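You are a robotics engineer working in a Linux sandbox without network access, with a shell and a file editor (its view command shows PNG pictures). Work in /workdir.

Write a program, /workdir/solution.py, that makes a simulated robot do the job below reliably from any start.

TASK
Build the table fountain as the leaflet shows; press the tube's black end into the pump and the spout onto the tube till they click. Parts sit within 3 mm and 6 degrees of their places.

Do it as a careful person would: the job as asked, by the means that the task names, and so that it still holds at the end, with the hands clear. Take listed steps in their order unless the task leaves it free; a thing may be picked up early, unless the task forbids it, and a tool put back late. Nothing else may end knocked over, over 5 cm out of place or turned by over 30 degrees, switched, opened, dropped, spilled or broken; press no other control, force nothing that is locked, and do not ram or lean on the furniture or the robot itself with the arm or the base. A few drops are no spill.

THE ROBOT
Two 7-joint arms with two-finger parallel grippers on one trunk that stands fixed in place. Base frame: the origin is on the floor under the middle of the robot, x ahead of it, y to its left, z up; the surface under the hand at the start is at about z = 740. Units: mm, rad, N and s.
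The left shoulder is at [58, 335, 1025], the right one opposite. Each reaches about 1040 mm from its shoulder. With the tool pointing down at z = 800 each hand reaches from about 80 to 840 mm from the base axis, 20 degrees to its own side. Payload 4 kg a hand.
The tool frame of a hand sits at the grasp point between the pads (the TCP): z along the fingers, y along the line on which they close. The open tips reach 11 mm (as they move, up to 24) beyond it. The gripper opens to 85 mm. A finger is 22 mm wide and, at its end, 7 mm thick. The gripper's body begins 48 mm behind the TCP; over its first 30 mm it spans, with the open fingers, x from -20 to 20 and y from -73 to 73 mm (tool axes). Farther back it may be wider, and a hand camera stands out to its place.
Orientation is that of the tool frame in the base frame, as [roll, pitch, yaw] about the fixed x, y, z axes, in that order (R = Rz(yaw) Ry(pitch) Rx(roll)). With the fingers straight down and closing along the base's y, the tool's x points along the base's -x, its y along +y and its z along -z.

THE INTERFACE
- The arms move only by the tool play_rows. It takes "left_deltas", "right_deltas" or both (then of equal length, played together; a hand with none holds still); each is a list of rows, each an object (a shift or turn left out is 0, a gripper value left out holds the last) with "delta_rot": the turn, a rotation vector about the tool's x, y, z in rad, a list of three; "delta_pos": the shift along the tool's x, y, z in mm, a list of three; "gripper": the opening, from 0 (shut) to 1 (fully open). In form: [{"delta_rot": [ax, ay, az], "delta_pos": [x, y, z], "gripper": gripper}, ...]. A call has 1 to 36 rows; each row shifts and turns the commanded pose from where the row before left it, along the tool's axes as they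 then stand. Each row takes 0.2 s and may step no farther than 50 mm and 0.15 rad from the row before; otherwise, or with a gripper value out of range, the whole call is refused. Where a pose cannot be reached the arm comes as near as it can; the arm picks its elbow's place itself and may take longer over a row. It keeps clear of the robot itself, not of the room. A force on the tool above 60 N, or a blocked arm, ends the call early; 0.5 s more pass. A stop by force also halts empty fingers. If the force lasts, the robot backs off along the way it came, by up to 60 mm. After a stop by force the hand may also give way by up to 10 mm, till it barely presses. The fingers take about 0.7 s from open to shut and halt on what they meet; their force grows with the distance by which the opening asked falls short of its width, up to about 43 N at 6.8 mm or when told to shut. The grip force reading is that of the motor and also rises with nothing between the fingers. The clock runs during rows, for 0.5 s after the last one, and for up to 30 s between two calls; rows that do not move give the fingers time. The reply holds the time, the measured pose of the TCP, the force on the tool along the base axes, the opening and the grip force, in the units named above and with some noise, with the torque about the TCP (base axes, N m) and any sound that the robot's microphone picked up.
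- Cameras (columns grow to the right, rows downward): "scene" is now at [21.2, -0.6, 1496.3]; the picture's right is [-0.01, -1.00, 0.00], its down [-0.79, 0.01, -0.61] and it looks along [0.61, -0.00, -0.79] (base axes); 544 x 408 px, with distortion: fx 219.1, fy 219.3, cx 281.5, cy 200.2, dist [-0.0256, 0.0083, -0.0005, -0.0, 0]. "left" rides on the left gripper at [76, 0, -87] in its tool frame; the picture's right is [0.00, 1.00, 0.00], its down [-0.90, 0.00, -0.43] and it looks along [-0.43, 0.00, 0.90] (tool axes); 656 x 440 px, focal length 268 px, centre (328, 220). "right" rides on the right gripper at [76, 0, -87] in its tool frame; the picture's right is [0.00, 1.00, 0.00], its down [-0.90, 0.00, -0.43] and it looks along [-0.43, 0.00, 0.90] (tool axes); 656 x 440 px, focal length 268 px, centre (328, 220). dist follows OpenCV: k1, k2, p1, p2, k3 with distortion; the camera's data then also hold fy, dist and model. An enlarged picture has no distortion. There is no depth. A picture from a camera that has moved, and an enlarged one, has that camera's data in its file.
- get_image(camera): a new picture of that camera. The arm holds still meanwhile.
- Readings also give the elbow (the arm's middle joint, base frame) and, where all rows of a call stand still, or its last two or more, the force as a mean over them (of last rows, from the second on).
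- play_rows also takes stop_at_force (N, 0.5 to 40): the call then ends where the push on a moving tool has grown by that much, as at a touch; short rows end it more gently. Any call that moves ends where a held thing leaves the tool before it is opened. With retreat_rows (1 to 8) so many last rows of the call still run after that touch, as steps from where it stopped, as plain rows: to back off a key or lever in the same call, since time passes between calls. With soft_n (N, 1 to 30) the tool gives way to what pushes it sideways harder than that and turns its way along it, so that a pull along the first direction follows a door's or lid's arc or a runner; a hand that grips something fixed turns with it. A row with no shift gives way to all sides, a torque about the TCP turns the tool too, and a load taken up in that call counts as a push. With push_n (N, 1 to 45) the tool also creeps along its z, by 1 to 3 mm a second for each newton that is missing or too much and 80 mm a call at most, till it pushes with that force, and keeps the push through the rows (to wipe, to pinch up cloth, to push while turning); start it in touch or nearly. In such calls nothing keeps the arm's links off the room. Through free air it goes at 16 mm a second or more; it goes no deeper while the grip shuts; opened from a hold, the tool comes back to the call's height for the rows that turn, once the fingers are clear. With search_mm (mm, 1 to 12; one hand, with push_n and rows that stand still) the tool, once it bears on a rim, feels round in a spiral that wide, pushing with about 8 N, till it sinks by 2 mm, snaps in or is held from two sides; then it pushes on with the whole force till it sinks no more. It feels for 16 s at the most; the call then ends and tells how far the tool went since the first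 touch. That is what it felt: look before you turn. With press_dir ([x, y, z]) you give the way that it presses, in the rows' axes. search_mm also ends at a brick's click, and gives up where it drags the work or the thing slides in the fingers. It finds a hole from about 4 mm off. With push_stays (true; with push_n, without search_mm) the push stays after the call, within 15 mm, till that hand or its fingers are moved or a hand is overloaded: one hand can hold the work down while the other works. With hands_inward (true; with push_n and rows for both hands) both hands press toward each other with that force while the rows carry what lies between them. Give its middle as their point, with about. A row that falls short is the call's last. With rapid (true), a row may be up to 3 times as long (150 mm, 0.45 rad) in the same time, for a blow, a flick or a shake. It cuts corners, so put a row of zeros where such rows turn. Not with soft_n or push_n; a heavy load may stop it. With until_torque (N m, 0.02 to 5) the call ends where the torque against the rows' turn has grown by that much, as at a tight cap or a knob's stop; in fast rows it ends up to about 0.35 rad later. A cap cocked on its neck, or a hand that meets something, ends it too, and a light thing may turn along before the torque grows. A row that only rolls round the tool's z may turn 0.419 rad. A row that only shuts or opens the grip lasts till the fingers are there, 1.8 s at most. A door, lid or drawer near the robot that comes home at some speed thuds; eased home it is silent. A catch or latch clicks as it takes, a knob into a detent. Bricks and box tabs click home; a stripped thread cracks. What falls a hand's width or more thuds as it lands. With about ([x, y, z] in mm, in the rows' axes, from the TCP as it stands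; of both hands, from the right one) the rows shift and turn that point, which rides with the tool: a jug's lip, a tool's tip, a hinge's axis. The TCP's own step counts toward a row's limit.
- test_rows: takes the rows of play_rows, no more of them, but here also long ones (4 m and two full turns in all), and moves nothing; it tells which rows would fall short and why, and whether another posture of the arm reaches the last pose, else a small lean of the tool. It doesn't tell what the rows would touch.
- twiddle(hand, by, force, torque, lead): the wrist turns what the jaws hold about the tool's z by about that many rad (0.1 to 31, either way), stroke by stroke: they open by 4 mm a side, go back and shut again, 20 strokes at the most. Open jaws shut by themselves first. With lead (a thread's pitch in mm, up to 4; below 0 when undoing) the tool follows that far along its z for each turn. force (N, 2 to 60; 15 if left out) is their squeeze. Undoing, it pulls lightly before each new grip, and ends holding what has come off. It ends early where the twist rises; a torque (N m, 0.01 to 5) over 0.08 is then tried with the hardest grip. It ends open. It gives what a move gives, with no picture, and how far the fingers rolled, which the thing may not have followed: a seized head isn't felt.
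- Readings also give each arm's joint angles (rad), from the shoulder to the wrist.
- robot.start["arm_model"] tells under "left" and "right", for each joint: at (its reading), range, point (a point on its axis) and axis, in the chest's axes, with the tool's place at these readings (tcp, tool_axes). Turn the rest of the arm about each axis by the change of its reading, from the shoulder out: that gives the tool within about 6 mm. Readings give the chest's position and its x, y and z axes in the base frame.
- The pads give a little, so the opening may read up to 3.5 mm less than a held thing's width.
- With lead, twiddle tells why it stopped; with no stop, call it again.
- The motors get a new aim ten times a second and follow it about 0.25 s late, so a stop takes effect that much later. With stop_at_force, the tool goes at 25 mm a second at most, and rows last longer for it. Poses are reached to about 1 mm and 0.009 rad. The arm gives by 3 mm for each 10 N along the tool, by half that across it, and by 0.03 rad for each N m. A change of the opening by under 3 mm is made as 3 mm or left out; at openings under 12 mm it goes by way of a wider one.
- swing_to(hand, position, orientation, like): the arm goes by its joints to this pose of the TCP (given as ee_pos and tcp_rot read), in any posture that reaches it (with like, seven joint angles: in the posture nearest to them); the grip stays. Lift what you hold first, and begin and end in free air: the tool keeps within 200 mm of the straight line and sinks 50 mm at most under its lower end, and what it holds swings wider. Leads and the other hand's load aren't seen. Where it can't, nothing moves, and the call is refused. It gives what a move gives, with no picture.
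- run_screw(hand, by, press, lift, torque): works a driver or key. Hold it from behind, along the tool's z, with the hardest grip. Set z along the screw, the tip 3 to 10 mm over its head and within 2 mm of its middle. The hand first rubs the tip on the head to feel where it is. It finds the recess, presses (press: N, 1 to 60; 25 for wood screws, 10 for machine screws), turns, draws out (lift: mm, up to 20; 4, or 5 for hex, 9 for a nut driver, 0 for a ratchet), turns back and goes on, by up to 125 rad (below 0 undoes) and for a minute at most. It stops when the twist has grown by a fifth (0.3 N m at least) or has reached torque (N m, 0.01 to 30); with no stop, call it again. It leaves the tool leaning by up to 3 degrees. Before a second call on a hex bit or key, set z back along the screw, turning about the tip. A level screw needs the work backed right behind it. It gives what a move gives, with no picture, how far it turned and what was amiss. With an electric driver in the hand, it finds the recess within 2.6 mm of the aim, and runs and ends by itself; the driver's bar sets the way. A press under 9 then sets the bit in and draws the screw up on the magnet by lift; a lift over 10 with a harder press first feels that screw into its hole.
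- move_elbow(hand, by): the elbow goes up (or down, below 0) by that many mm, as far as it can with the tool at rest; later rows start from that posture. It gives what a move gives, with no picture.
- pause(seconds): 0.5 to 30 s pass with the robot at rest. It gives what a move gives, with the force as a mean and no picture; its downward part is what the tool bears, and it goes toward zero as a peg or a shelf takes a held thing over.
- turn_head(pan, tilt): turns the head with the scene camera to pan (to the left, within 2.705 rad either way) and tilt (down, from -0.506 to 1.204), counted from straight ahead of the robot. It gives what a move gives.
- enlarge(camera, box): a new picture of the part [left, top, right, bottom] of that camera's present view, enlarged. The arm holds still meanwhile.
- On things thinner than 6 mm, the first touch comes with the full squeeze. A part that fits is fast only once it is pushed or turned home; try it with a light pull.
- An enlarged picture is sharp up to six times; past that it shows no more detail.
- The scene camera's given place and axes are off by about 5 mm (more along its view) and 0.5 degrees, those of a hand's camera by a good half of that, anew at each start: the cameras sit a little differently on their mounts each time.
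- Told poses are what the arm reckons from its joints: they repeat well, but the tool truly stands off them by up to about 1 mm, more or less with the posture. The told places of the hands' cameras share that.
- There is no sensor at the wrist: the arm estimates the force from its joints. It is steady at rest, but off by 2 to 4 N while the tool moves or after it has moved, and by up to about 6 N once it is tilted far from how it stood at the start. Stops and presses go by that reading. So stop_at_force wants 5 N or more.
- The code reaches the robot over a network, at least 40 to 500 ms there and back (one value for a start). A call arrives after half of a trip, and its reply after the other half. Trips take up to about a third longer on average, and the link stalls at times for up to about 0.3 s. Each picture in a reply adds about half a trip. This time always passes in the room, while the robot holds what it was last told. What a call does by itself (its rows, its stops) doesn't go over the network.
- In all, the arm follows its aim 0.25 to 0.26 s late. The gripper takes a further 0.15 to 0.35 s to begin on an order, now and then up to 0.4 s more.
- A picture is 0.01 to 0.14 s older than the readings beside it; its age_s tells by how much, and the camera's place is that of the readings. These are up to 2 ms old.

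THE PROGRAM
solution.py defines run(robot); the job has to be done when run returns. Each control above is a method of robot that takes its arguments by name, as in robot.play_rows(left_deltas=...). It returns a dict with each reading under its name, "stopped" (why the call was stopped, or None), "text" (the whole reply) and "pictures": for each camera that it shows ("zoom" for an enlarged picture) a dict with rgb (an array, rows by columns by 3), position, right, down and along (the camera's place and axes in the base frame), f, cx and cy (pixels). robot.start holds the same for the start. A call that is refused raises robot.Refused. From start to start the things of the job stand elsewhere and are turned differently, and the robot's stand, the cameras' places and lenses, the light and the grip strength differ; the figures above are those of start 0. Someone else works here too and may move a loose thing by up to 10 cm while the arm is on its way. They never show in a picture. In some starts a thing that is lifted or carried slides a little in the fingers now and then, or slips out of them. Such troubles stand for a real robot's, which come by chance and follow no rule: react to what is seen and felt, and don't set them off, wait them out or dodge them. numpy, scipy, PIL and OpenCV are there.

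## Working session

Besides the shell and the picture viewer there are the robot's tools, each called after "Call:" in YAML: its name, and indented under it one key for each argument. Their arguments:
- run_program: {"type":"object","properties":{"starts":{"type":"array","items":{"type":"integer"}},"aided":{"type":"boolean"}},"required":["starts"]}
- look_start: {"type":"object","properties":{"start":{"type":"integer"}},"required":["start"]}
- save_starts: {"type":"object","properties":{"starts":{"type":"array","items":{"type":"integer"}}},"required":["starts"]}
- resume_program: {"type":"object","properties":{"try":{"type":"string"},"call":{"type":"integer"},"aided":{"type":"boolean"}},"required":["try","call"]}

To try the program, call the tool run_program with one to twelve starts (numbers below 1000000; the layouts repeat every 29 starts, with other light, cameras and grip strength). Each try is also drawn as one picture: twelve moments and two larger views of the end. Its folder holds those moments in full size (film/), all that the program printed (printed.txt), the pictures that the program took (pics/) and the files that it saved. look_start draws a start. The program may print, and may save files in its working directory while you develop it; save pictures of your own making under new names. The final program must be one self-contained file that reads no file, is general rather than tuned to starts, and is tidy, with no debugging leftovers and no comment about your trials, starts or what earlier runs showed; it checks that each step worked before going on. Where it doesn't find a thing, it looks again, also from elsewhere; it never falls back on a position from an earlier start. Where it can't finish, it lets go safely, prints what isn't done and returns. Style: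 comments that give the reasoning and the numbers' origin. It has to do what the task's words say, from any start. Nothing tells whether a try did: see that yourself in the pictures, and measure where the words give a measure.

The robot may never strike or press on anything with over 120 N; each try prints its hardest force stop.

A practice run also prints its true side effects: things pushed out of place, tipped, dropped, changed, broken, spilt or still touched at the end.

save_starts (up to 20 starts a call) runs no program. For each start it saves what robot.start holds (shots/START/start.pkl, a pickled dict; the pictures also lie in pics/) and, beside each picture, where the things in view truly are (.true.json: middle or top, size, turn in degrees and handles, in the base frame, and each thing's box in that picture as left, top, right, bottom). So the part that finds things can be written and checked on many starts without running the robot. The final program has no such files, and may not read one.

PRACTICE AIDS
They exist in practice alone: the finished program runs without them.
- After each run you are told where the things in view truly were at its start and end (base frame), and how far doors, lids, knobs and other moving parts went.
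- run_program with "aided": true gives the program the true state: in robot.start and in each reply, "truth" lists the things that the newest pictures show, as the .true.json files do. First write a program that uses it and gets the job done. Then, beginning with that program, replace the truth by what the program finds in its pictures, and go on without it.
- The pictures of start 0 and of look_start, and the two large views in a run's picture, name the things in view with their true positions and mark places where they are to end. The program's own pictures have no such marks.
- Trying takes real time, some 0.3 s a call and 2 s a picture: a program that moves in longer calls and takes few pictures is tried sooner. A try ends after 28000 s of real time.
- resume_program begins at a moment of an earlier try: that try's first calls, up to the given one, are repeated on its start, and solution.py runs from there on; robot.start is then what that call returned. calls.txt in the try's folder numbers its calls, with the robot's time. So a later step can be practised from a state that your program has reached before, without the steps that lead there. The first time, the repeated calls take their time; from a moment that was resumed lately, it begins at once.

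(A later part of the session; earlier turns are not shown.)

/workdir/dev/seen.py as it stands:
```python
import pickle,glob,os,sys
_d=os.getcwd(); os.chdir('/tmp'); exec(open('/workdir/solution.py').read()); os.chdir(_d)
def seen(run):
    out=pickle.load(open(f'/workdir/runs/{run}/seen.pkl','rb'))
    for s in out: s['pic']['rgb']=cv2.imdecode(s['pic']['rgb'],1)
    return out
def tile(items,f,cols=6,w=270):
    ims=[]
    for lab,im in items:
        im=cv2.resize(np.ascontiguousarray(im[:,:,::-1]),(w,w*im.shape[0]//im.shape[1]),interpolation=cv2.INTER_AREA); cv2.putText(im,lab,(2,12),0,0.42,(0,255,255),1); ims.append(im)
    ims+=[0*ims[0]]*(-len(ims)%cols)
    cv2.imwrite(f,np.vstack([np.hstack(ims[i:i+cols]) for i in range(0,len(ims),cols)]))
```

```bash
cd /workdir; cat dev/m_fine.py dev/m_arm.py
```

```text
def find_axis(pic, marks, foot, reach, near_half=False):
    """Score (0 to 1) and foot of the upright part whose circles best lie on edges, within reach of foot.

    Only the direction of an edge counts, since gloss and shade can turn its contrast either way."""
    cell = 0.25
    count = int((reach + max(r for _, r in marks) + 3) / cell)
    ticks = cell * np.arange(-count, count + 1)
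    grid = np.stack(np.meshgrid(ticks, ticks, [0.0], indexing="ij"), -1)[:, :, 0]
    away, angle = np.hypot(grid[..., 0], grid[..., 1]), np.arctan2(grid[..., 1], grid[..., 0])
    colours, score = log_colours(pic, 1.0), 0
    for height, radius in marks:
        flat = cv2.GaussianBlur(sample(colours, project(pic, foot + grid + height * UP)), (0, 0), 0.3 / cell)
        gx, gy = np.nan_to_num(np.gradient(flat, axis=(0, 1)))
        power = (gx * gx + gy * gy).sum(2)
        power += 4 * np.median(power) + 1e-9
        ring = np.exp(-0.5 * ((away - radius) / (0.15 + 0.01 * radius)) ** 2)
        if near_half:       # a convolution mirrors its kernel, so this is the half toward the camera
            ring *= grid @ (foot - pic["position"]) > 0
        for edges, pattern in ((gx * gx - gy * gy, np.cos(2 * angle)), (2 * gx * gy, np.sin(2 * angle))):
            score = score + fftconvolve(edges.sum(2) / power, ring * pattern / ring.sum(), "same") / len(marks)
    score[away > reach] = 0
    best = np.unravel_index(score.argmax(), score.shape)
    return float(score[best]), foot + grid[best]


def fit_circle(pic, centre, radius):
    """Fits the edge near this level circle. Gives the share of it that was found, and its centre.

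    The centre is moved along the line of sight until the radius is right."""
    ways, steps = np.c_[circle(72), np.zeros(72)], np.linspace(-0.9, 0.9, 37)
    colours = cv2.GaussianBlur(np.sqrt(pic["rgb"].astype(np.float32)), (0, 0), 1.0)
    fit = np.array([0.0, 0.0, radius])
    for _ in range(3):
        spokes = centre + np.r_[fit[:2], 0] + ways[:, None] * (fit[2] + steps)[:, None]
        slope = ndimage.gaussian_filter(np.nan_to_num(sample(colours, project(pic, spokes))), (0.5, 2, 0), (0, 1, 0))
        peak = np.linalg.norm(slope, axis=2).argmax(1)
        edge = (spokes[np.arange(72), peak] - centre)[(peak > 2) & (peak < 34), :2]

        def misses(guess):
            return np.r_[np.linalg.norm(edge - guess[:2], axis=1) - guess[2], 0.3 * (guess[2] - radius)]
        fit = least_squares(misses, fit, loss="cauchy", f_scale=0.12).x
    seen = centre + np.r_[fit[:2], 0]
    return np.sum(np.abs(misses(fit)[:-1]) < 0.25) / 72, pic["position"] + (seen - pic["position"]) * radius / fit[2]


@dataclass
class Sighting:
    """The middle of a circle as seen from eye: sure across the line of sight, less so along it."""
    eye: np.ndarray
    point: np.ndarray

    def at_height(self, z):
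        return self.eye + (self.point - self.eye) * (z - self.eye[2]) / (self.point[2] - self.eye[2])

    def misses(self, point, along_error):
        way = (self.point - self.eye) / np.linalg.norm(self.point - self.eye)
        off = point - self.point
        return np.r_[(off - (off @ way) * way) / 0.3, off @ way / along_error]


def fit_lie(part, views, near):
    """The lie whose silhouettes reach as far, in 24 directions, as the part's patch in each view.

    near is a point on the surface under the part. Gives None unless two thirds of the reaches fit."""
    ways, outlines = circle(24), []
    for view in views:
        expected = view.flatten(near[:2], near[2] - TABLE + part.radius)[0]
        patches = sorted(view.patches(part), key=lambda patch: np.linalg.norm(patch.mean(0) - expected))
        if patches:
            outlines.append((view, (patches[0] @ ways.T).max(0) + CELL / 2))
    if len(outlines) < 2:
        return None

    def misses(x, rest):
        # The last unknown is the fringe by which blur widens a bright patch and narrows a dark one.
        skin = part.skin(Lie(x[:3], x[3], x[4]))
        reaches = np.concatenate([(view.shadow(skin) @ ways.T).max(0) - reach for view, reach in outlines])
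        return np.r_[reaches + 1.5 * np.tanh(x[5]), skin[:, 2].min() - near[2], (x[4] - rest) / rad(1), x[5]]
    fits = []
    for az, rest in [(0, 0)] + [(rad(az), rad(rest)) for az in range(0, 360, 45) for rest in part.rests]:
        start = np.r_[near + part.radius * UP - Lie(near, az, rest).axis * part.height / 2, az, rest, 0]
        fits.append(least_squares(misses, start, args=(rest,), loss="soft_l1", max_nfev=30,
                                  x_scale=[1, 1, 1, 0.05, 0.05, 1]))
    fit = min(fits, key=lambda fit: fit.cost)
    log('  lie costs', np.sort([f.cost for f in fits]).round()[::2], len(outlines), f'share {np.mean(np.abs(fit.fun) < 3):.2f} lean {np.degrees(fit.x[4]):.0f} az {np.degrees(fit.x[3]):.0f} off {fit.fun[-3]:.1f} mid', fit.x[:3] + Lie(near, *fit.x[3:5]).axis * part.height / 2)  # DBG
    if np.mean(np.abs(fit.fun) < 3) < 0.66 or not -12 < fit.fun[-3] < 30:
        return None
    if abs(fit.x[4]) < rad(30):
        middle = fit.x[:3] + Lie(near, *fit.x[3:5]).axis * part.height / 2
        return Lie(np.r_[middle[:2], near[2]], ground=near[2])
    return Lie(fit.x[:3], fit.x[3], fit.x[4], near[2])


TRAVEL = 1080.0             # at this height hand and part pass over the leaflets, whose tops are at 1006


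class Arm:
    def __init__(self, robot, hand):
        self.robot, self.hand, self.reading = robot, hand, robot.start
        self.chain = Chain(robot.start, hand)
        self.side = 1 if hand == "left" else -1
        self.parked = np.array([420.0, 480.0 * self.side, 1120.0, rad(15) * self.side, rad(30)])
        self.rest = self.chain.solve(np.array([-0.3, 0.1, 0, 2.0, 0, 0.5, 0]), self.parked, 60)
        self.az = 0.0
        self.lens = robot.start["pictures"][hand]
        self.camera = (self.lens["position"] - self.p) @ self.R
        self.camera_axes = self.R.T @ np.column_stack([self.lens[axis] for axis in ("right", "down", "along")])
        self.snapped = False
        self.axis = None                # the middle of the basin as this arm measures it
        self.mount = np.zeros(6)        # shift and turn of the camera off its told place, in the tool frame

    def read(self, name):
        return np.array(self.reading[f"{self.hand}_{name}"], float)

    @property
    def p(self):
        return self.read("ee_pos")

    @property
    def R(self):
        return Rotation.from_euler("xyz", self.read("tcp_rot")).as_matrix()

    @property
    def pose(self):
        R = self.R
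        az = np.arctan2(R[0, 1], -R[1, 1])
        az += 2 * np.pi * np.round((self.az - az) / (2 * np.pi))
        return np.r_[self.p, az, np.arctan2(R[2, 0], -R[2, 2])]

    def bearing(self, point):
        away = point[:2] - self.chain.points[1, :2]
        return np.arctan2(away[1], away[0])

    def distance(self, point):
        return np.linalg.norm(point[:2] - self.chain.points[1, :2])

    def play(self, rows, **how):
        for i in range(0, len(rows), 36):
            self.reading = self.robot.play_rows(**{f"{self.hand}_deltas": rows[i:i + 36]}, **how)
            note(self.reading)  # DBG
            self.snapped |= "snap" in self.reading["text"]
            if self.reading["stopped"]:
                break
        return self.reading["stopped"]

    def go(self, *targets, step=40.0, opening=None, **how):
        p, R, last, rows = self.p, self.R, self.pose, []
        for target in targets:
            for via in between(last, target, step):
                R1 = tool_axes(*via[3:])
                rows.append({"delta_pos": (R.T @ (via[:3] - p)).tolist(), "delta_rot": turn_between(R, R1).tolist()})
                p, R = via[:3], R1
            last = target
        if opening is not None:
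            rows[0]["gripper"] = opening / 85
        stopped = self.play(rows, **how)
        self.az = last[3]
        log('   ', self.hand[0], 'go', np.round(last[:3],1), np.round(np.degrees(last[3:])), 'err', np.round(self.p-last[:3],1), 'F', self.read('wrist_force'), 'w', self.read('grip_width'), 't', self.reading['clock'], 'q', np.round(self.read('joint angles'),1))  # DBG
        return stopped

    def move(self, *targets, within=2.5, opening=None):
        """A move through free air, corrected until it ends within so many mm, seen from above."""
        for _ in range(4):
            stopped = self.go(*targets, opening=opening)
            miss = self.p - targets[-1][:3]
            if stopped or np.linalg.norm(miss) > 8:
                raise Trouble(stopped or f"the {self.hand} arm fell short")
            if np.linalg.norm(miss * [1, 1, 0.3]) < within:
                break
            targets = targets[-1:]

    def rise(self):
        if self.p[2] < TRAVEL - 5:
            self.move(at_height(self.pose, TRAVEL))

    def grip(self, opening):
        self.play([{"gripper": opening / 85}])
        log('    grip', opening, self.read('grip_width'), self.read('grip_force'), 'F', self.read('wrist_force'))  # DBG
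        return float(self.read("grip_width"))

    def picture(self, box):
        reply = self.robot.enlarge(camera=self.hand, box=[float(edge) for edge in box])
        pic = dict(reply["pictures"]["zoom"])
        turn = cv2.Rodrigues(self.R @ self.mount[3:])[0]
        pic.update({axis: turn @ pic[axis] for axis in ("right", "down", "along")},
                   position=pic["position"] + self.R @ self.mount[:3])
        keep(reply, pic)  # DBG
        return pic

    def overview(self):
        """What the hand camera sees above the open fingers, whose tips are 58 px under the middle."""
        pic = self.picture([0, 0, self.lens["rgb"].shape[1], self.lens["cy"] + 50])
        _WIDE.append(pic)  # DBG
        return Overview([pic])

    def look(self, point, span):
        """An enlarged picture from the hand camera that shows span mm all round the point."""
        seen = ((point - self.p) @ self.R - self.camera) @ self.camera_axes
        size = np.array(self.lens["rgb"].shape[1::-1])
        half = size * np.clip(2 * self.lens["f"] * span / seen[2] / size[1], 1 / 6, 1) / 2
        middle = np.clip([self.lens["cx"], self.lens["cy"]] + self.lens["f"] * seen[:2] / seen[2], half, size - half)
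        return self.picture([*(middle - half), *(middle + half)])

    def sight(self, part, foot, reach, rises=(0,), least=0.45):
        """Sighting of the part's first mark if the part stands within reach of foot, else None.

        Circles that are there score 0.55 to 1; chance edges seldom pass 0.4."""
        height, radius = part.marks[0]
        pic = self.look(foot + height * UP, reach + max(r for _, r in part.marks) + 4)
        score, found = max((find_axis(pic, part.marks, foot + rise * UP, reach) for rise in rises), key=lambda r: r[0])
        share, centre = fit_circle(pic, found + height * UP, radius)
        seen = Sighting(pic["position"], centre)
        cheat(part, foot, reach, pic, score, share, seen)  # DBG
        return seen if score > least and share > 0.4 else None

    def trace(self, q, start, targets, points=None, opening=85.0):
        """Follows a path in the model. Gives the last posture, least joint margin and least clearance."""
        margin, clear = np.inf, np.inf
        for target in targets:
            for via in between(start, target):
                q = self.chain.solve(q, via)
                if q is None:
                    return None, -1.0, -1.0
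                margin = min(margin, self.chain.margin(q))
                if points is not None:
                    elbow, wrist = self.chain.forward(q)[2][[3, 5]]
                    clear = min(clear, hand_clearance(points, via, opening), rod_clearance(points, elbow, wrist, 55),
                                elbow[2] - TABLE - 150, 760 - abs(elbow[1]))
            start = target
        return q, margin, clear

    def park(self):
        """Goes up and out of the scene camera's view, into the posture from which paths are planned."""
        here, q = self.pose, self.read("joint angles")
        if np.linalg.norm(here - self.parked) < 3:
            return
        high = at_height(here, max(here[2], TRAVEL))
        margin, turns = max((self.trace(q, here, [high, self.parked + [0, 0, 0, turns * 2 * np.pi, 0]])[1], turns)
                            for turns in (-1, 0, 1))
        self.go(high, *([self.parked + [0, 0, 0, turns * 2 * np.pi, 0]] if margin > 0 else []))
        if np.abs(self.read("joint angles") - self.rest).max() > 0.6 or margin <= 0:
            try:
                self.reading = self.robot.swing_to(
                    hand=self.hand, position=self.parked[:3].tolist(), like=self.rest.tolist(),
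                    orientation=Rotation.from_matrix(tool_axes(*self.parked[3:])).as_euler("xyz").tolist())
            except self.robot.Refused as why:
                log('    REFUSED', why)  # DBG
                pass            # paths are then planned from the posture that it has
            log('    swung', margin, self.read('joint angles'), self.reading['clock'])  # DBG
        self.az = self.parked[3]
```

```bash
cd /workdir; sed -n 1,300p dev/m_job.py
```

```text
# Large things claim their places first, so that they are not taken for smaller ones of their colour.
SEARCH_ORDER = ("basin", "tube", "block", "large dish", "middle dish", "cover", "small dish",
                "brown bead", "blue bead", "spout", "white bead", "pump")
ATTEMPTS = 8


@dataclass
class Plan:
    """How a hand takes a part, and the pose at which it is to let it go."""
    arm: Arm
    part: Part
    lie: Lie
    az: float
    tilt: float
    end_tilt: float
    cost: float
    slack: float = 20.0         # the fingers open this much wider than the part
    end: np.ndarray = None
    held: np.ndarray = None     # the part's foot in the tool frame, once it has been gripped

    @property
    def width(self):
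        return self.part.waist[1] if self.lie.lean else self.part.width

    @property
    def opening(self):
        return min(self.width + self.slack, 85)

    @property
    def grasp(self):
        """Has the part between the outer halves of the pads, and the hand clear of what it rests on."""
        lie, depth = self.lie, hand_depth(self.tilt, self.width)
        if not lie.lean:
            back = 6 if self.width < 15 else 14 * np.sin(self.tilt)
            return pose(lie.foot, lie.foot[2] + self.part.low + depth, self.az, self.tilt, back)
        waist = lie.foot + self.part.waist[0] * lie.axis
        back = max(finger_reach(self.width) - 11, (lie.ground + depth - waist[2]) / np.cos(self.tilt))
        return np.r_[waist - back * tool_axes(self.az, self.tilt)[:, 2], self.az, self.tilt]

    def in_tool(self, points):
        return (points - self.grasp[:3]) @ tool_axes(self.az, self.tilt)

    def placing(self, foot, az, tilt):
        """The pose that has the part's foot there."""
        held = self.in_tool(self.lie.foot) if self.held is None else self.held
        return np.r_[foot - tool_axes(az, tilt) @ held, az, tilt]


class Job:
    def __init__(self, robot):
        self.robot = robot
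        self.arms = [Arm(robot, "left"), Arm(robot, "right")]
        self.built = []
        self.lies = {}                                  # how each thing rests
        self.wrong = {name: [] for name in PARTS}       # places that close looks have ruled out
        self.tried = []                                 # plans for the present part that failed
        self.bias = np.zeros(3)                         # what the scene camera's place is off by
        self.basin = self.view = self.clutter = None

    # Looking over the table

    def park(self):
        for arm in self.arms:
            arm.park()

    def scene_view(self):
        self.park()
        pic = self.robot.get_image(camera="scene")["pictures"]["scene"]
        tiles = []
        for sides in ((-60, 580), (-640, 60)):
            corners = project(pic, [[x, y, TABLE] for x in (270, 1120) for y in sides])
            box = np.clip([corners.min(0), corners.max(0)], 0, pic["rgb"].shape[1::-1])
            reply = self.robot.enlarge(camera="scene", box=box.ravel().tolist())
            keep(reply)  # DBG
            tile = reply["pictures"]["zoom"]
            tiles.append(dict(tile, position=tile["position"] + self.bias))
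        self.tiles = tiles  # DBG
        return Overview(tiles)

    def seat(self, name):
        return self.basin + (FLOOR + STEPS[name].seat) * UP

    def skin(self, name):
        return PARTS[name].skin(self.lies[name])

    def survey(self):
        """Finds everything anew, since things may have been moved."""
        self.view, self.lies = self.scene_view(), {}
        for name in sorted(SEARCH_ORDER, key=lambda name: name not in self.built):
            xy = None if name in self.built else self.view.find(PARTS[name], self.wrong[name])
            if name not in self.built: log(f'  find {name} {self.view.best:.2f}', xy, true(name))  # DBG
            if name in self.built:
                self.lies[name] = Lie(self.seat(name))
            elif name == "basin":
                self.follow_basin(xy)
            elif xy is not None:
                self.lies[name] = Lie(np.r_[xy, TABLE + IN_BLOCK * (name == "tube")])
            if name in self.lies:
                self.view.claim(self.skin(name))
        self.clutter = self.view.clutter()

    def follow_basin(self, xy):
        """The hands' measure of the basin stands unless the scene camera, good to 8 mm, shows it elsewhere."""
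        if xy is None and self.basin is None:
            raise Trouble("it was not found")
        if self.basin is None or (xy is not None and np.linalg.norm(xy - self.basin[:2]) > 18):
            self.basin = np.r_[xy, TABLE]
            for arm in self.arms:
                arm.axis = None
        self.lies.update({name: Lie(self.seat(name)) for name in self.built},
                         basin=Lie(self.basin), ring=Lie(self.basin))

    def obstacles(self, *without):
        return np.vstack([self.clutter] + [self.skin(name) for name in self.lies if name not in without])

    def looks_at(self, point, distance):
        """Takes a hand to the left of a place, to its near side and to its right, and yields it at each."""
        self.park()
        obstacles = self.obstacles()
        for tilt, further, arm in product((15, 30, 45), (0, 80, 160), sorted(self.arms, key=lambda a: a.distance(point))):
            az = arm.bearing(point)
            path = [np.r_[point - tool_axes(az, rad(tilt)) @ (arm.camera + (distance + further) * np.array(way)), az, rad(tilt)]
                    for way in ((-0.3, 0.3, 0.9), (-0.05, 0, 1), (-0.3, -0.3, 0.9))]
            high = at_height(path[0], max(path[0][2], TRAVEL))
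            _, margin, clear = arm.trace(arm.read("joint angles"), arm.pose, [high, *path], obstacles)
            if margin > 0.12 and clear > 25:
                arm.move(high, opening=85)
                for at in path:
                    arm.move(at)
                    yield arm
                return

    def single_out(self, name, view):
        """Claims in the view whatever could be taken for the part."""
        view.open = view.seen.copy()
        for other in self.lies:
            if other != name and (other in (*self.built, "ring") or PARTS[other].colour == PARTS[name].colour):
                view.claim(self.skin(other))
        return view

    def inspect(self, name, xy):
        """How the part rests near xy, from three close views; None if it is not there."""
        part, views = STEPS[name], []
        near = np.r_[xy, TABLE + FLOOR * (np.linalg.norm(xy - self.basin[:2]) < PARTS["basin"].radius - 15)]
        del _WIDE[:]  # DBG
        for arm in self.looks_at(near, 210 + 0.7 * part.height):
            views.append(self.single_out(name, arm.overview()))
        _DATA.append(dict(kind='hand', name=name, point=near, true=dict(_TRUE), wide=png(_WIDE), lies={k: v.foot for k, v in self.lies.items()}, built=list(self.built)))  # DBG
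        lie = fit_lie(part, views, near)
        log('  inspected', near, true(name))  # DBG
        if lie and lie.lean and name.endswith("bead"):
            # A bead's outline is much the same every way, but only a standing one shows its bore.
            foot = np.r_[(lie.foot + lie.axis * part.height / 2)[:2], near[2]]
            if arm.sight(part, foot, 8, least=0.55):
                lie = Lie(foot, ground=near[2])
        if lie and lie.lean and name == "tube":
            ends = [sum(view.shows("black", end.foot + np.arange(2, 18)[:, None] * end.axis) for view in views)
                    for end in (lie, lie.reversed(part.height))]
            log('  ends', ends)  # DBG
            lie = lie if ends[0] > ends[1] else lie.reversed(part.height)
        return lie

    def viewpoints(self):
        """The scene camera's view, then the hands' views of what the basin and tall things hide from it."""
        yield self.view
        for aside in (220, -220):
            yield from [arm.overview() for arm in self.looks_at(self.basin + [60, aside, 0], 420)]

    def search(self, name):
        """Inspects the places that show the part's colour until it is found, standing or fallen."""
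        part, done = STEPS[name], []
        last = self.tried[-1].lie.foot[:2] if self.tried else self.basin[:2]
        for view in self.viewpoints():
            # A patch's middle is about the part's radius above the table, and no silhouette has more area than this.
            places = [view.flatten(patch.mean(0), 0)[0] + (view.eye[:2] - patch.mean(0)) * part.radius / (view.eye[2] - TABLE)
                      for patch in self.single_out(name, view).patches(part)
                      if len(patch) * CELL ** 2 < 5 * part.radius * max(part.radius, part.height)
                      and view.at(view.top, patch.mean(0))]
            places.sort(key=lambda xy: np.linalg.norm(xy - last))
            log('  places', np.round(places[:6]).tolist(), true(name))  # DBG
            for xy in places[:3]:
                if all(np.linalg.norm(xy - other) > 30 for other in done):
                    done.append(xy)
                    lie = self.inspect(name, xy)
                    if lie:
                        return lie
            if name in self.lies:
                return None         # the survey's place is still to be tried

    # Calibration

    def calibrate(self, arm, swing):
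        """Finds the hand camera's true place on the hand from views of the basin's ring."""
        ring, basin = PARTS["ring"], self.basin.copy()
        ring_z = TABLE + ring.height
        views, obstacles = [], self.obstacles()
        arm.mount = np.zeros(6)
        for turn, tilt, height in ((0, 35, 330), (-60, 35, 180), (60, 35, 180), (0, 15, 180), (0, 50, 220)):
            for share in (1.0, 0.7, 0.4):
                az = arm.bearing(basin) + rad(turn + swing) * share
                over = np.r_[np.r_[basin[:2], ring_z + height] - tool_axes(az, rad(tilt)) @ arm.camera, az, rad(tilt)]
                path = [over] if views else [at_height(over, TRAVEL), over]
                _, margin, clear = arm.trace(arm.read("joint angles"), arm.pose, path, obstacles)
                if margin > 0.15 and clear > 10:
                    break
            else:
                log('  SKIPPED view', turn, tilt, margin, clear)  # DBG
                continue
            arm.move(*path, opening=85)
            seen = arm.sight(ring, basin, 12 if views else 40, rises=np.linspace(-12, 12, 7), least=0.4)
            if seen:
                basin[:2] = seen.at_height(ring_z)[:2]
                views.append((arm.R, seen))
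        if len(views) < 3:
            raise Trouble("its ring was not seen from enough sides")

        def misses(x):
            # Weighted by the errors that the robot's description gives: 3 mm and 0.3 degrees.
            out = [x[:3] / 3, x[3:6] / rad(0.3)]
            for R, seen in views:
                eye = seen.eye + R @ x[:3]
                moved = Sighting(eye, eye + cv2.Rodrigues(R @ x[3:6])[0] @ (seen.point - seen.eye))
                out.append(moved.misses(np.r_[x[6:], ring_z], 0.005 * (eye[2] - ring_z)))
            return np.concatenate(out)
        fit = least_squares(misses, np.r_[np.zeros(6), basin[:2]], x_scale=[1, 1, 1, 0.003, 0.003, 0.003, 1, 1])
        log('  mount', fit.x[:3], np.degrees(fit.x[3:6]), 'ring', fit.x[6:], true('basin'), 'worst', np.abs(fit.fun).max())  # DBG
        if np.abs(fit.fun).max() > 8:
            raise Trouble("the views of its ring do not agree")
        arm.mount, arm.axis = fit.x[:6], np.r_[fit.x[6:], TABLE]
        self.bias += arm.axis - self.basin
        self.basin = arm.axis

    # Planning

    def around(self, name):
        """The obstacles, less the stray points that the part's own shadow and fringe leave in the clutter."""
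        gap = cKDTree(self.skin(name)[:, :2]).query(self.clutter[:, :2])[0]
        return np.vstack([self.clutter[gap > 8]] + [self.skin(other) for other in self.lies if other != name])

    def choose(self, name, plans, ends, at_end):
        """The cheapest plan whose whole path is in reach and keeps hand and arm clear; None if there is none."""
        obstacles = self.around(name)
        near = obstacles[np.linalg.norm(obstacles[:, :2] - self.lies[name].foot[:2], axis=1) < 340 + 150 * (name == "tube")]
        rated = []
        for plan in plans:
            path = between(at_height(plan.grasp, TRAVEL), plan.grasp, 25)
            clear = min(hand_clearance(near, at, plan.opening) for at in path)
            repeats = sum(old.arm is plan.arm and np.cos(old.az - plan.az) > 0.9 for old in self.tried)
            if clear > 2:
                rated.append((plan.cost + max(0, 25 - clear) ** 2 / 60 + repeats / 2, plan))
        for cost, plan in sorted(rated, key=lambda rating: rating[0]):
            arm, high = plan.arm, at_height(plan.grasp, TRAVEL)
            q, margin, clear = arm.trace(arm.read("joint angles"), arm.pose, [high, plan.grasp, high], obstacles, plan.opening)
            if margin < 0.12 or clear < 2:
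                continue
            for plan.end in ends(plan):
                _, margin, room = arm.trace(q, high, [at_height(plan.end, TRAVEL), plan.end], at_end, plan.opening)
                if margin > 0.12 and room > 12:
                    log(f'  plan {plan.arm.hand} az {np.degrees(plan.az):.0f} tilt {np.degrees(plan.tilt):.0f} end', np.round(plan.end[:3]), np.degrees(plan.end[3:]).round(), f'slack {plan.slack} clear {clear:.0f} cost {cost:.1f}')  # DBG
                    return plan
        return None

    def standing_grasps(self, name, tilts):
        """The hand keeps its tilt, so the part stays upright. A hand in line with its arm is the most natural."""
        lie = self.lies[name]
        return [Plan(arm, STEPS[name], lie, arm.bearing(lie.foot) + rad(turn), rad(tilt), rad(tilt),
                     abs(turn) / 60 + rank / 2 + (slack < 20) + arm.distance(lie.foot) / 300, slack)
                for arm, (rank, tilt), turn, slack in product(self.arms, enumerate(tilts), range(-150, 151, 10), (20, 12))]

    def fallen_grasps(self, name, tilts):
        """The fingers close across the part's axis, so that tilting the hand raises its top.

        tilts holds the hand's tilt before and after, in degrees, and the cost of each choice."""
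        part, lie = STEPS[name], self.lies[name]
        lies = [lie, lie.reversed(part.height)] if name.endswith("bead") else [lie]
        return [Plan(arm, part, lie, lie.az % (2 * np.pi) + turn, rad(before), rad(after),
                     cost + (slack < 24) + arm.distance(lie.foot) / 300, slack)
                for arm, lie, (before, after, cost), turn, slack in product(self.arms, lies, tilts, (0, -2 * np.pi), (24, 14))
                if before >= -42]       # beyond that the camera would come down on the table

    def plan_to_build(self, name):
        lie = self.lies[name]
        if lie.lean and name == "tube":
            plans = self.fallen_grasps(name, [(after - np.degrees(lie.lean), after, abs(after - 60) / 10)
                                              for after in (55, 60, 65, 70)])
        elif lie.lean or lie.ground > TABLE:
            return None
        else:
            plans = self.standing_grasps(name, STEPS[name].tilts)

        def ends(plan):
            return [plan.placing(self.seat(name), plan.arm.bearing(self.basin) + rad(turn), plan.end_tilt)
                    for turn in (0, -25, 25, -50, 50)]
        return self.choose(name, plans, ends, self.obstacles(name, "ring", *self.built))

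    def plan_to_shift(self, name):
        """A plan that stands the part on a free spot, or at least lays it there with its top toward the robot."""
        part, lie = STEPS[name], self.lies[name]
```

```bash
cd /workdir; sed -n 300,570p dev/m_job.py; cat dev/m_tip.py
```

```text
        part, lie = STEPS[name], self.lies[name]
        if lie.lean:
            # The hand can tilt by 62 degrees at table height. Let go within 24 degrees of upright, a part
            # settles on its foot: the spout, the least steady, tips over at 38.
            tilts = [(after + rest - np.degrees(lie.lean), after, rest / 10 + (62 - after) / 20)
                     for after in (62, 52) for rest in (0, 12, 24) if name != "tube"]
            plans = self.fallen_grasps(name, tilts + [(tilt, tilt, 20) for tilt in (0, 15, 30, -15)])
        else:
            plans = self.standing_grasps(name, (20, 0, 35)) if name != "tube" else []
        spots = self.view.free_spots(max(part.radius, part.height / 2) + 30)[:40:4]

        def ends(plan):
            skin = plan.in_tool(part.skin(plan.lie))
            laid = plan.lie.lean and plan.tilt == plan.end_tilt
            for spot, turn in product(spots, (-130, 130) if laid else (0, -40, 40)):
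                az = plan.arm.bearing(spot) + rad(turn)
                hanging = skin @ tool_axes(az, plan.end_tilt).T
                height = max(-hanging[:, 2].min(), hand_depth(plan.end_tilt, plan.width))
                yield pose(spot - hanging.mean(0), TABLE + height, az, plan.end_tilt)
        return self.choose(name, plans, ends, self.around(name))

    # Handling

    def take(self, name, plan):
        arm, part, foot = plan.arm, plan.part, plan.lie.foot
        rise = max(50, foot[2] + part.height + 45 - plan.grasp[2]) if not plan.lie.lean else 50
        arm.move(at_height(plan.grasp, TRAVEL), plan.grasp + [0, 0, rise, 0, 0], opening=plan.opening)
        if not plan.lie.lean:
            seen = arm.sight(part, foot, 25)
            if seen is None:
                raise Trouble("it does not stand where it seemed to")
            plan.lie = self.lies[name] = Lie(np.r_[seen.at_height(foot[2] + part.height)[:2], foot[2]], ground=plan.lie.ground)
            if np.linalg.norm(plan.lie.foot - foot) > 10 and hand_clearance(self.around(name), plan.grasp, plan.opening) < 2:
                raise Trouble("it has been moved")
        arm.move(plan.grasp + [0, 0, rise, 0, 0], within=1.0)
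        if arm.go(plan.grasp, stop_at_force=8) and arm.p[2] > plan.grasp[2] + 3:
            raise Trouble("the hand touched something on its way down")
        # The pads give by up to 3.5 mm, and the glazed parts are out of round by about 1 mm.
        if not -5.5 < arm.grip(0) - plan.width < 2.5:
            raise Trouble("the grip is not as wide as the part")
        plan.held = (plan.lie.foot - arm.p) @ arm.R
        if not plan.lie.lean:
            self.look_in_hand(plan, lifted=False)
        arm.rise()

    @staticmethod
    def look_in_hand(plan, lifted):
        """Measures where the part is in the fingers. Once lifted it may have sunk, which its size shows."""
        arm, part = plan.arm, plan.part
        foot = arm.p + arm.R @ plan.held
        seen = arm.sight(part, foot, 10 if lifted else 7, rises=(0, -4, -8) if lifted else (0,), least=0.4)
        if seen is None:
            raise Trouble("it is not seen in the hand")
        top = foot[2] + part.height
        top += np.clip(seen.point[2] - top, -10, 0) * lifted
        log('  held', 'change', seen.at_height(top) - part.height * UP - foot, 'tcp', arm.p)  # DBG
        plan.held = (seen.at_height(top) - part.height * UP - arm.p) @ arm.R

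    @staticmethod
    def put_down(plan, at):
        """Lowers the part until it or a finger touches, and lets it go."""
        arm = plan.arm
        if np.linalg.norm(arm.pose - at) > 10:
            arm.rise()
            arm.move(at_height(at, TRAVEL), at + [0, 0, 30, 0, 0], within=1.0)
            arm.go(at - [0, 0, 10, 0, 0], step=10, stop_at_force=7)
        arm.grip(plan.opening)
        plan.held = None
        arm.rise()

    def back_out(self, plan):
        """After a failed check: puts the part back where it was taken, and lifts the hand clear."""
        arm = plan.arm
        self.tried.append(plan)
        with suppress(Trouble, self.robot.Refused):
            if plan.held is not None and arm.grip(0) > plan.width - 6:
                self.put_down(plan, plan.placing(plan.lie.foot, plan.az, plan.tilt))
        with suppress(Trouble, self.robot.Refused):
            arm.grip(plan.opening)
            arm.rise()

    def locate(self, plan, name):
        """The mouth that the part goes onto, sighted past the held part from its left and its right."""
        arm, target, (az, tilt) = plan.arm, PARTS[name], plan.end[3:]
        foot = self.lies[name].foot
        mouth = foot + target.height * UP
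        R = tool_axes(az, tilt)
        lift = 55 if name == "ring" else 25             # clear of the basin's rim, or just of the mouth
        eye = R @ (arm.camera - plan.held)              # from the part's foot
        views = []
        for side in (1, -1):
            # The part moves aside until its outline, and the fingers', pass the mouth by 10 mm.
            way, offsets = heading(az + side * rad(50)), []
            for height, radius in (*(disc for disc in plan.part.discs if disc[0] < 100), (-(R @ plan.held)[2], 30)):
                scale = (eye[2] + lift) / (eye[2] - height)
                offsets.append((1 - scale) * eye * [1, 1, 0] + (radius * scale + target.marks[0][1] + 10) * way)
            beside = plan.placing(mouth + lift * UP - max(offsets, key=lambda offset: offset @ way), az, tilt)
            arm.move(at_height(beside, max(arm.p[2], beside[2])), beside)
            seen = arm.sight(target, foot, 8 if arm.axis is not None else 20, least=0.4)
            if seen is None:
                raise Trouble(f"the {name} is not where it was")
            views.append(seen)
        fit = least_squares(lambda x: np.r_[views[0].misses(x, 20), views[1].misses(x, 20), (x[2] - mouth[2]) / 2], mouth)
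        log('  mouth', fit.x, np.abs(fit.fun).max(), true(name))  # DBG
        if arm.axis is None:
            arm.axis = self.basin = np.r_[fit.x[:2], TABLE]
        return fit.x

    @staticmethod
    def plumb_tube(plan):
        """Sights both ends of the held tube, and tilts the hand until it hangs upright."""
        arm, tube = plan.arm, plan.part
        tip = plan.held + tube.height * UP @ arm.R
        for _ in range(4):
            top, foot = arm.p + arm.R @ tip, arm.p + arm.R @ plan.held
            seen = arm.sight(tube, top - tube.height * UP, 10, least=0.4)
            score, foot = find_axis(arm.look(foot, 25), BLACK_END, foot, 16, near_half=True)
            if seen is None or score < 0.3:
                raise Trouble("it is not seen in the hand")
            tip, plan.held = (seen.at_height(top[2]) - arm.p) @ arm.R, (foot - arm.p) @ arm.R
            tilt = np.arctan2(tip[0] - plan.held[0], plan.held[2] - tip[2])
            log(f'  plumb {score:.2f}', foot, plan.held, f'lean {np.degrees(tilt - plan.end[4]):.2f} side {tip[1] - plan.held[1]:.1f}', true('tube'))  # DBG
            if abs(tilt - plan.end[4]) < rad(0.8):
                return
            plan.end[4] = tilt
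            arm.move(plan.placing(foot, *plan.end[3:]))
        raise Trouble("it does not hang upright")

    @staticmethod
    def press(arm):
        """Presses in steps of 2 mm until the snap is heard; push fits need 30 N at most."""
        start, steps = arm.read("wrist_force")[2], 0
        while not arm.snapped and steps < 15 and arm.read("wrist_force")[2] - start < 28:
            arm.go(arm.pose - [0, 0, 2, 0, 0])
            steps += 1
        if steps > 1:
            arm.go(arm.pose + [0, 0, 2 * steps - 2, 0, 0])      # the arm has given way by about this much
        return arm.snapped

    def build_in(self, name, plan):
        arm, part, snaps = plan.arm, plan.part, name in ("tube", "spout")

        def foot_at(point):
            return plan.placing(point, *plan.end[3:])
        for aside in ((0, 0), (0, 0), (2, 0), (-2, 0), (0, 2), (0, -2)):
            mouth = self.locate(plan, {"pump": "ring", "tube": "pump"}.get(name, "tube"))
            if name == "tube":
                self.plumb_tube(plan)
            else:
                self.look_in_hand(plan, lifted=True)
            seat = arm.axis + (FLOOR + part.seat) * UP
            mouth += aside[0] * heading(plan.end[3]) + aside[1] * arm.R[:, 1]
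            over = foot_at(mouth + 12 * UP)
            arm.move(at_height(over, arm.p[2]), over, within=0.6)
            log('  lean', mouth[:2] - seat[:2])  # DBG
            if snaps or name == "pump":
                path = [np.r_[mouth[:2], seat[2] - 14]]
            else:       # once threaded, the part goes down the basin's axis and so sets the tube upright
                path = [mouth - min(part.height, mouth[2] - seat[2] - 6) * UP, seat, seat - 14 * UP]
            arm.snapped = False
            touched = arm.go(*map(foot_at, path), step=10, stop_at_force=7)
            above = arm.p[2] - foot_at(seat)[2]
            log(f'  seat {above:.1f}', true(name))  # DBG
            if arm.read("grip_width") < plan.width - 6 or "left the tool" in (touched or ""):
                raise Trouble("it slipped out")
            # A miss stops the pump 10 mm high, on the ring, and a threaded part at least 38 mm high.
            if touched and above < (6 if name == "pump" else 15) and (not snaps or self.press(arm)):
                break
            log('NOTE not seated')  # DBG
            arm.move(at_height(arm.pose, over[2]))
        else:
            raise Trouble("it did not go home")
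        if name == "spout" and np.linalg.norm(mouth[:2] - seat[:2]) > 1.2:
            arm.go(at_height(foot_at(seat), arm.p[2]))
        arm.grip(plan.opening)
        plan.held = None
        self.built.append(name)
        back = pose(arm.p, arm.p[2] + 20, *arm.pose[3:], 45)
        arm.move(back, at_height(back, TRAVEL))

    # The steps of the leaflet

    def prepare(self, attempt):
        self.basin = None
        self.survey()
        for arm in self.arms:
            self.calibrate(arm, 12 * attempt * (-1) ** attempt)
            arm.park()

    def fell_in_place(self, name):
        """A part that slips out right over the tube slides down to its seat."""
        part = STEPS[name]
        return name not in ("pump", "tube", "spout") and self.view.shows(part.colour, part.skin(Lie(self.seat(name)))) > 0.6

    def step(self, name, attempt):
        """One try at building a part in. A fallen or hemmed-in part is only set right, for the next try."""
        self.survey()
        if attempt and name not in self.lies and self.fell_in_place(name):
            self.built.append(name)
            return
        attempt += getattr(self, 'dev_doubt', '') == name  # DBG
        doubted = None
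        if attempt or name not in self.lies:
            lie = self.search(name)
            if lie:
                self.lies[name] = lie
                self.view.open = self.view.seen.copy()
                for other in self.lies:
                    self.view.claim(self.skin(other))
                self.clutter = self.view.clutter()
            elif name in self.lies:
                doubted = self.lies[name].foot[:2]
            else:
                raise Trouble("it was not found")
            self.park()
        plan = self.plan_to_build(name)
        shifting = plan is None
        plan = plan or self.plan_to_shift(name)
        try:
            if plan is None:
                raise Trouble("no grasp is clear")
            self.take(name, plan)
            if shifting:
                self.put_down(plan, plan.end)
                plan.lie = Lie(plan.end[:3])
                self.tried = [plan]
                log('NOTE shifted')  # DBG
            else:
                self.build_in(name, plan)
        except (Trouble, self.robot.Refused):
            if doubted is not None and name != "tube":
                self.wrong[name].append(doubted)
            if plan:
                self.back_out(plan)
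            raise

    def build(self):
        self.robot.turn_head(pan=0, tilt=0.87)
        for name in ("basin", *STEPS):
            self.tried = []
            if name != "basin": dev_hook(self, name)  # DBG
            for attempt in range(ATTEMPTS):
                log('==', name, attempt)  # DBG
                try:
                    if name == "basin":
                        self.prepare(attempt)
                        break
                    self.step(name, attempt)
                except (Trouble, self.robot.Refused) as why:
                    print(f"{name}: {why}")
                    log('TROUBLE', why, true(name))  # DBG
                if name in self.built:
                    break
            else:
                return


def run(robot):
    job = Job(robot)
    try:  # DBG
        pass  # DBG
        job.build()
        job.survey(); log('FINAL', job.basin, [(k, true(k)) for k in STEPS])  # DBG
    except DevDone:  # DBG
        pass  # DBG
    finally:  # DBG
        dump()  # DBG


class DevDone(Exception): pass
DEV = dict(mode='@MODE@', salt=@SALT@)


def dev_tip(job, name, rng, where=None, drop=25):
    """Development only: picks a part, turns it over and lets it go."""
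    job.survey()
    plan = job.plan_to_build(name)
    if plan is None: return
    arm, part = plan.arm, STEPS[name]
    job.take(name, plan)
    foot = job.lies[name].foot.copy()
    pts = job.obstacles(name)
    if where == 'basin':
        spots = [job.basin + 62 * heading(a) + 9 * UP for a in rng.uniform(0, 6.3, 60)]
    elif where == 'drop':
        spots = []
    else:
        spots = job.view.free_spots(70 if name == 'tube' else part.radius + 25)
        spots = spots[(spots[:, 0] > 400) & (spots[:, 0] < 830) & (np.abs(spots[:, 1] - job.basin[1]) < 380)]
        spots = list(spots[rng.permutation(len(spots))][:150])
    high = arm.pose
    for s in spots:
        az = plan.az + rng.uniform(-3.1, 3.1); tilt = max(plan.tilt - rad(90), rad(-48))
        R = tool_axes(az, tilt)
        mid = plan.held + part.height / 2 * UP @ tool_axes(0, plan.tilt)
        p = s - R @ mid; p[2] = s[2] + 32 + drop + 15 * (name == 'cover') + 25 * (where == 'basin')
        low = np.r_[p, az, tilt]
        if name == 'tube' and rod_clearance(pts, s - 101 * heading(az), s + 101 * heading(az), 0) < 25: continue
        _, margin, clear = arm.trace(arm.read('joint angles'), high, [at_height(low, TRAVEL), low], pts, 85)
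        if margin > 0.15 and clear > 5:
            break
    else:
        low = plan.grasp + [rng.uniform(-6, 6), rng.uniform(-6, 6), 110, 0, -rad(rng.uniform(5, 25))]
    arm.move(at_height(low, TRAVEL), low)
    arm.grip(85)
    arm.rise()
    arm.park()
    job.robot.pause(seconds=2)
    keep(job.robot.get_image(camera='scene'))
    log('NOTE tipped', name, where, true(name))
    plan.lie = Lie(low[:3]); job.tried = [plan]


def dev_hook(job, name):
    if not DEV['mode']: return
    r = job.robot
    if not hasattr(job, 'rng'):
        job.rng = np.random.default_rng(int(abs(r.start['left_ee_pos'][0] * 10) + abs(r.start['right_ee_pos'][1] * 1e4)) + DEV['salt'])
    rng = job.rng
    if DEV['mode'] == 'tip' and 'dish' not in name or DEV['mode'] == 'drop' or DEV['mode'] in ('tube', 'tubedrop') and name == 'tube':
        log('== tipping', name)
        try:
            dev_tip(job, name, rng, 'drop' if 'drop' in DEV['mode'] else 'basin' if name == 'pump' and rng.random() < 0.5 else None, drop=rng.choice([3, 10]))
        except Trouble as why:
            log('TROUBLE in tipping', why)
            for arm in job.arms: arm.grip(85); arm.rise()
        job.dev_doubt = name
    if DEV['mode'].startswith('tube') and name == 'cover': raise DevDone()
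```

```bash
cd /workdir; cat dev/sum.py dev/rec.py dev/data.py /tmp/t1.py /tmp/t2.py; ls runs | tail -20; nproc; free -g
```

```text
import sys,glob,re
for d in sorted(glob.glob(f'/workdir/runs/{sys.argv[1]}_*'),key=lambda d:int(d.split('start')[-1])):
    print('##',d.split('/')[-1]); cur=''
    for l in open(d+'/log.txt'):
        if l.startswith('=='): cur=l[3:].strip()
        bad=any(k in l for k in ('TROUBLE','SKIP','REFUSED','NOTE')) or ('TEXT' in l and 'as much as was asked' not in l and "['heard: snap']" not in l)
        m=re.search(r'held .* change \[(.*?)\]',l)
        if m and sum(float(v)**2 for v in m.group(1).split())>2.0**2: bad=True
        m=re.search(r'score (\S+) share (\S+)',l)
        if m and (float(m.group(1))<0.5 or float(m.group(2))<0.55): bad=True
        m=re.search(r'lean \[(.*?)\]',l)
        if m and sum(float(v)**2 for v in m.group(1).split())>2.0**2: bad=True
        if bad: print('  ',cur,'|',l.strip()[:int(sys.argv[2]) if len(sys.argv)>2 else 150])
import sys,glob,re
for d in sorted(glob.glob(f'/workdir/runs/{sys.argv[1]}'),key=lambda d:int(d.split('start')[-1])):
    print('##',d.split('/')[-1]); out=[]; lim=int(sys.argv[3]) if len(sys.argv)>3 else 99
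    show=True
    for l in open(d+'/log.txt'):
        if l.startswith('=='): show=(len(sys.argv)<3 or re.search(sys.argv[2],l)) and not (l.split()[-1].isdigit() and int(l.split()[-1])>=lim)
        if show and (re.match(r'==|TROUBLE|NOTE|  (lie|inspected|plan|places|ends|plumb|seat)|    grip 0',l) or ('TEXT' in l and 'as much as was asked' not in l)):
            l=re.sub(r'lie costs \[.*?\]','lie',l); l=re.sub(r'\.0\b','',l); print(re.sub(r' +',' ',l.rstrip())[:170])
exec(open('/workdir/dev/seen.py').read())
def data(pat):
    out=[]
    for f in sorted(glob.glob(f'/workdir/runs/{pat}/data.pkl')):
        for d in pickle.load(open(f,'rb')):
            d['run']=f.split('/')[-2]
            for k in ('pics','wide','tiles'):
                for p in d.get(k,[]): p['rgb']=cv2.imdecode(p['rgb'],1)
            out.append(d)
    return out
exec(open('/workdir/dev/data.py').read())
D=[d for d in data('014_*') if d['kind']=='hand']
items=[]; got=set()
for d in D:
    key=(d['run'],d['name']); T=d['true'][d['name']]
    if d['name'] not in('tube','white bead') or key in got or np.linalg.norm(d['point'][:2]-T['centre'][:2])>60: continue
    got.add(key); print(key,len(d['wide']),T['centre'],T['tilt'],[p['rgb'].shape for p in d['wide']])
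    for pic in d['wide']:
        v=Overview([pic])
        i,j=((v.flatten(np.array(T['centre'][:2]),10)[0]-CORNER)/CELL).astype(int)
        flat=np.nan_to_num(sample(pic['rgb'].astype(np.float32),project(pic,GROUND))).astype(np.uint8)
        m=v.whole[PARTS[d['name']].colour]
        c=lambda a: a[max(i-60,0):i+60,j-60:j+60]
        f=cv2.resize(c(flat),(360,360),interpolation=cv2.INTER_CUBIC); mm=cv2.resize(c(m).astype(np.uint8),(360,360),interpolation=0)
        f[(mm>0)^(ndimage.binary_erosion(mm,iterations=1))]=(255,0,255)
        items.append((f"{d['run'][9:]} {d['name']}",f))
tile(items,'/tmp/a.png',cols=6,w=260)
exec(open('/workdir/dev/data.py').read())
log=lambda *a: print('   ',*a[2:],end=' ')
D=[d for d in data('013_*') if d['kind']=='hand' and d['name']!='tube']
D.sort(key=lambda d:d['name'])
for d in D:
    name=d['name']; part=PARTS[name]
    views=[Overview([dict(p,rgb=p['rgb'][:275])]) for p in d['wide']]
    b=np.r_[d['true']['basin']['centre'][:2],740.]
    for v in views: v.claim(PARTS['ring'].skin(Lie(b)))
    lie=fit_lie(part,views,np.r_[d['point'][:2],749 if np.linalg.norm(d['point'][:2]-b[:2])<110 else 740])
    T=d['true'][name]; print(name,T['centre'],T['tilt'],lie is not None)
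012_start13
012_start14
012_start15
012_start16
012_start6
012_start7
012_start8
012_start9
013_start0
013_start11
013_start15
013_start2
013_start4
013_start7
014_start0
014_start11
014_start15
014_start2
014_start4
014_start7
2
               total        used        free      shared  buff/cache   available
Mem:               3           0           3           0           0           3
Swap:              0           0           0
```

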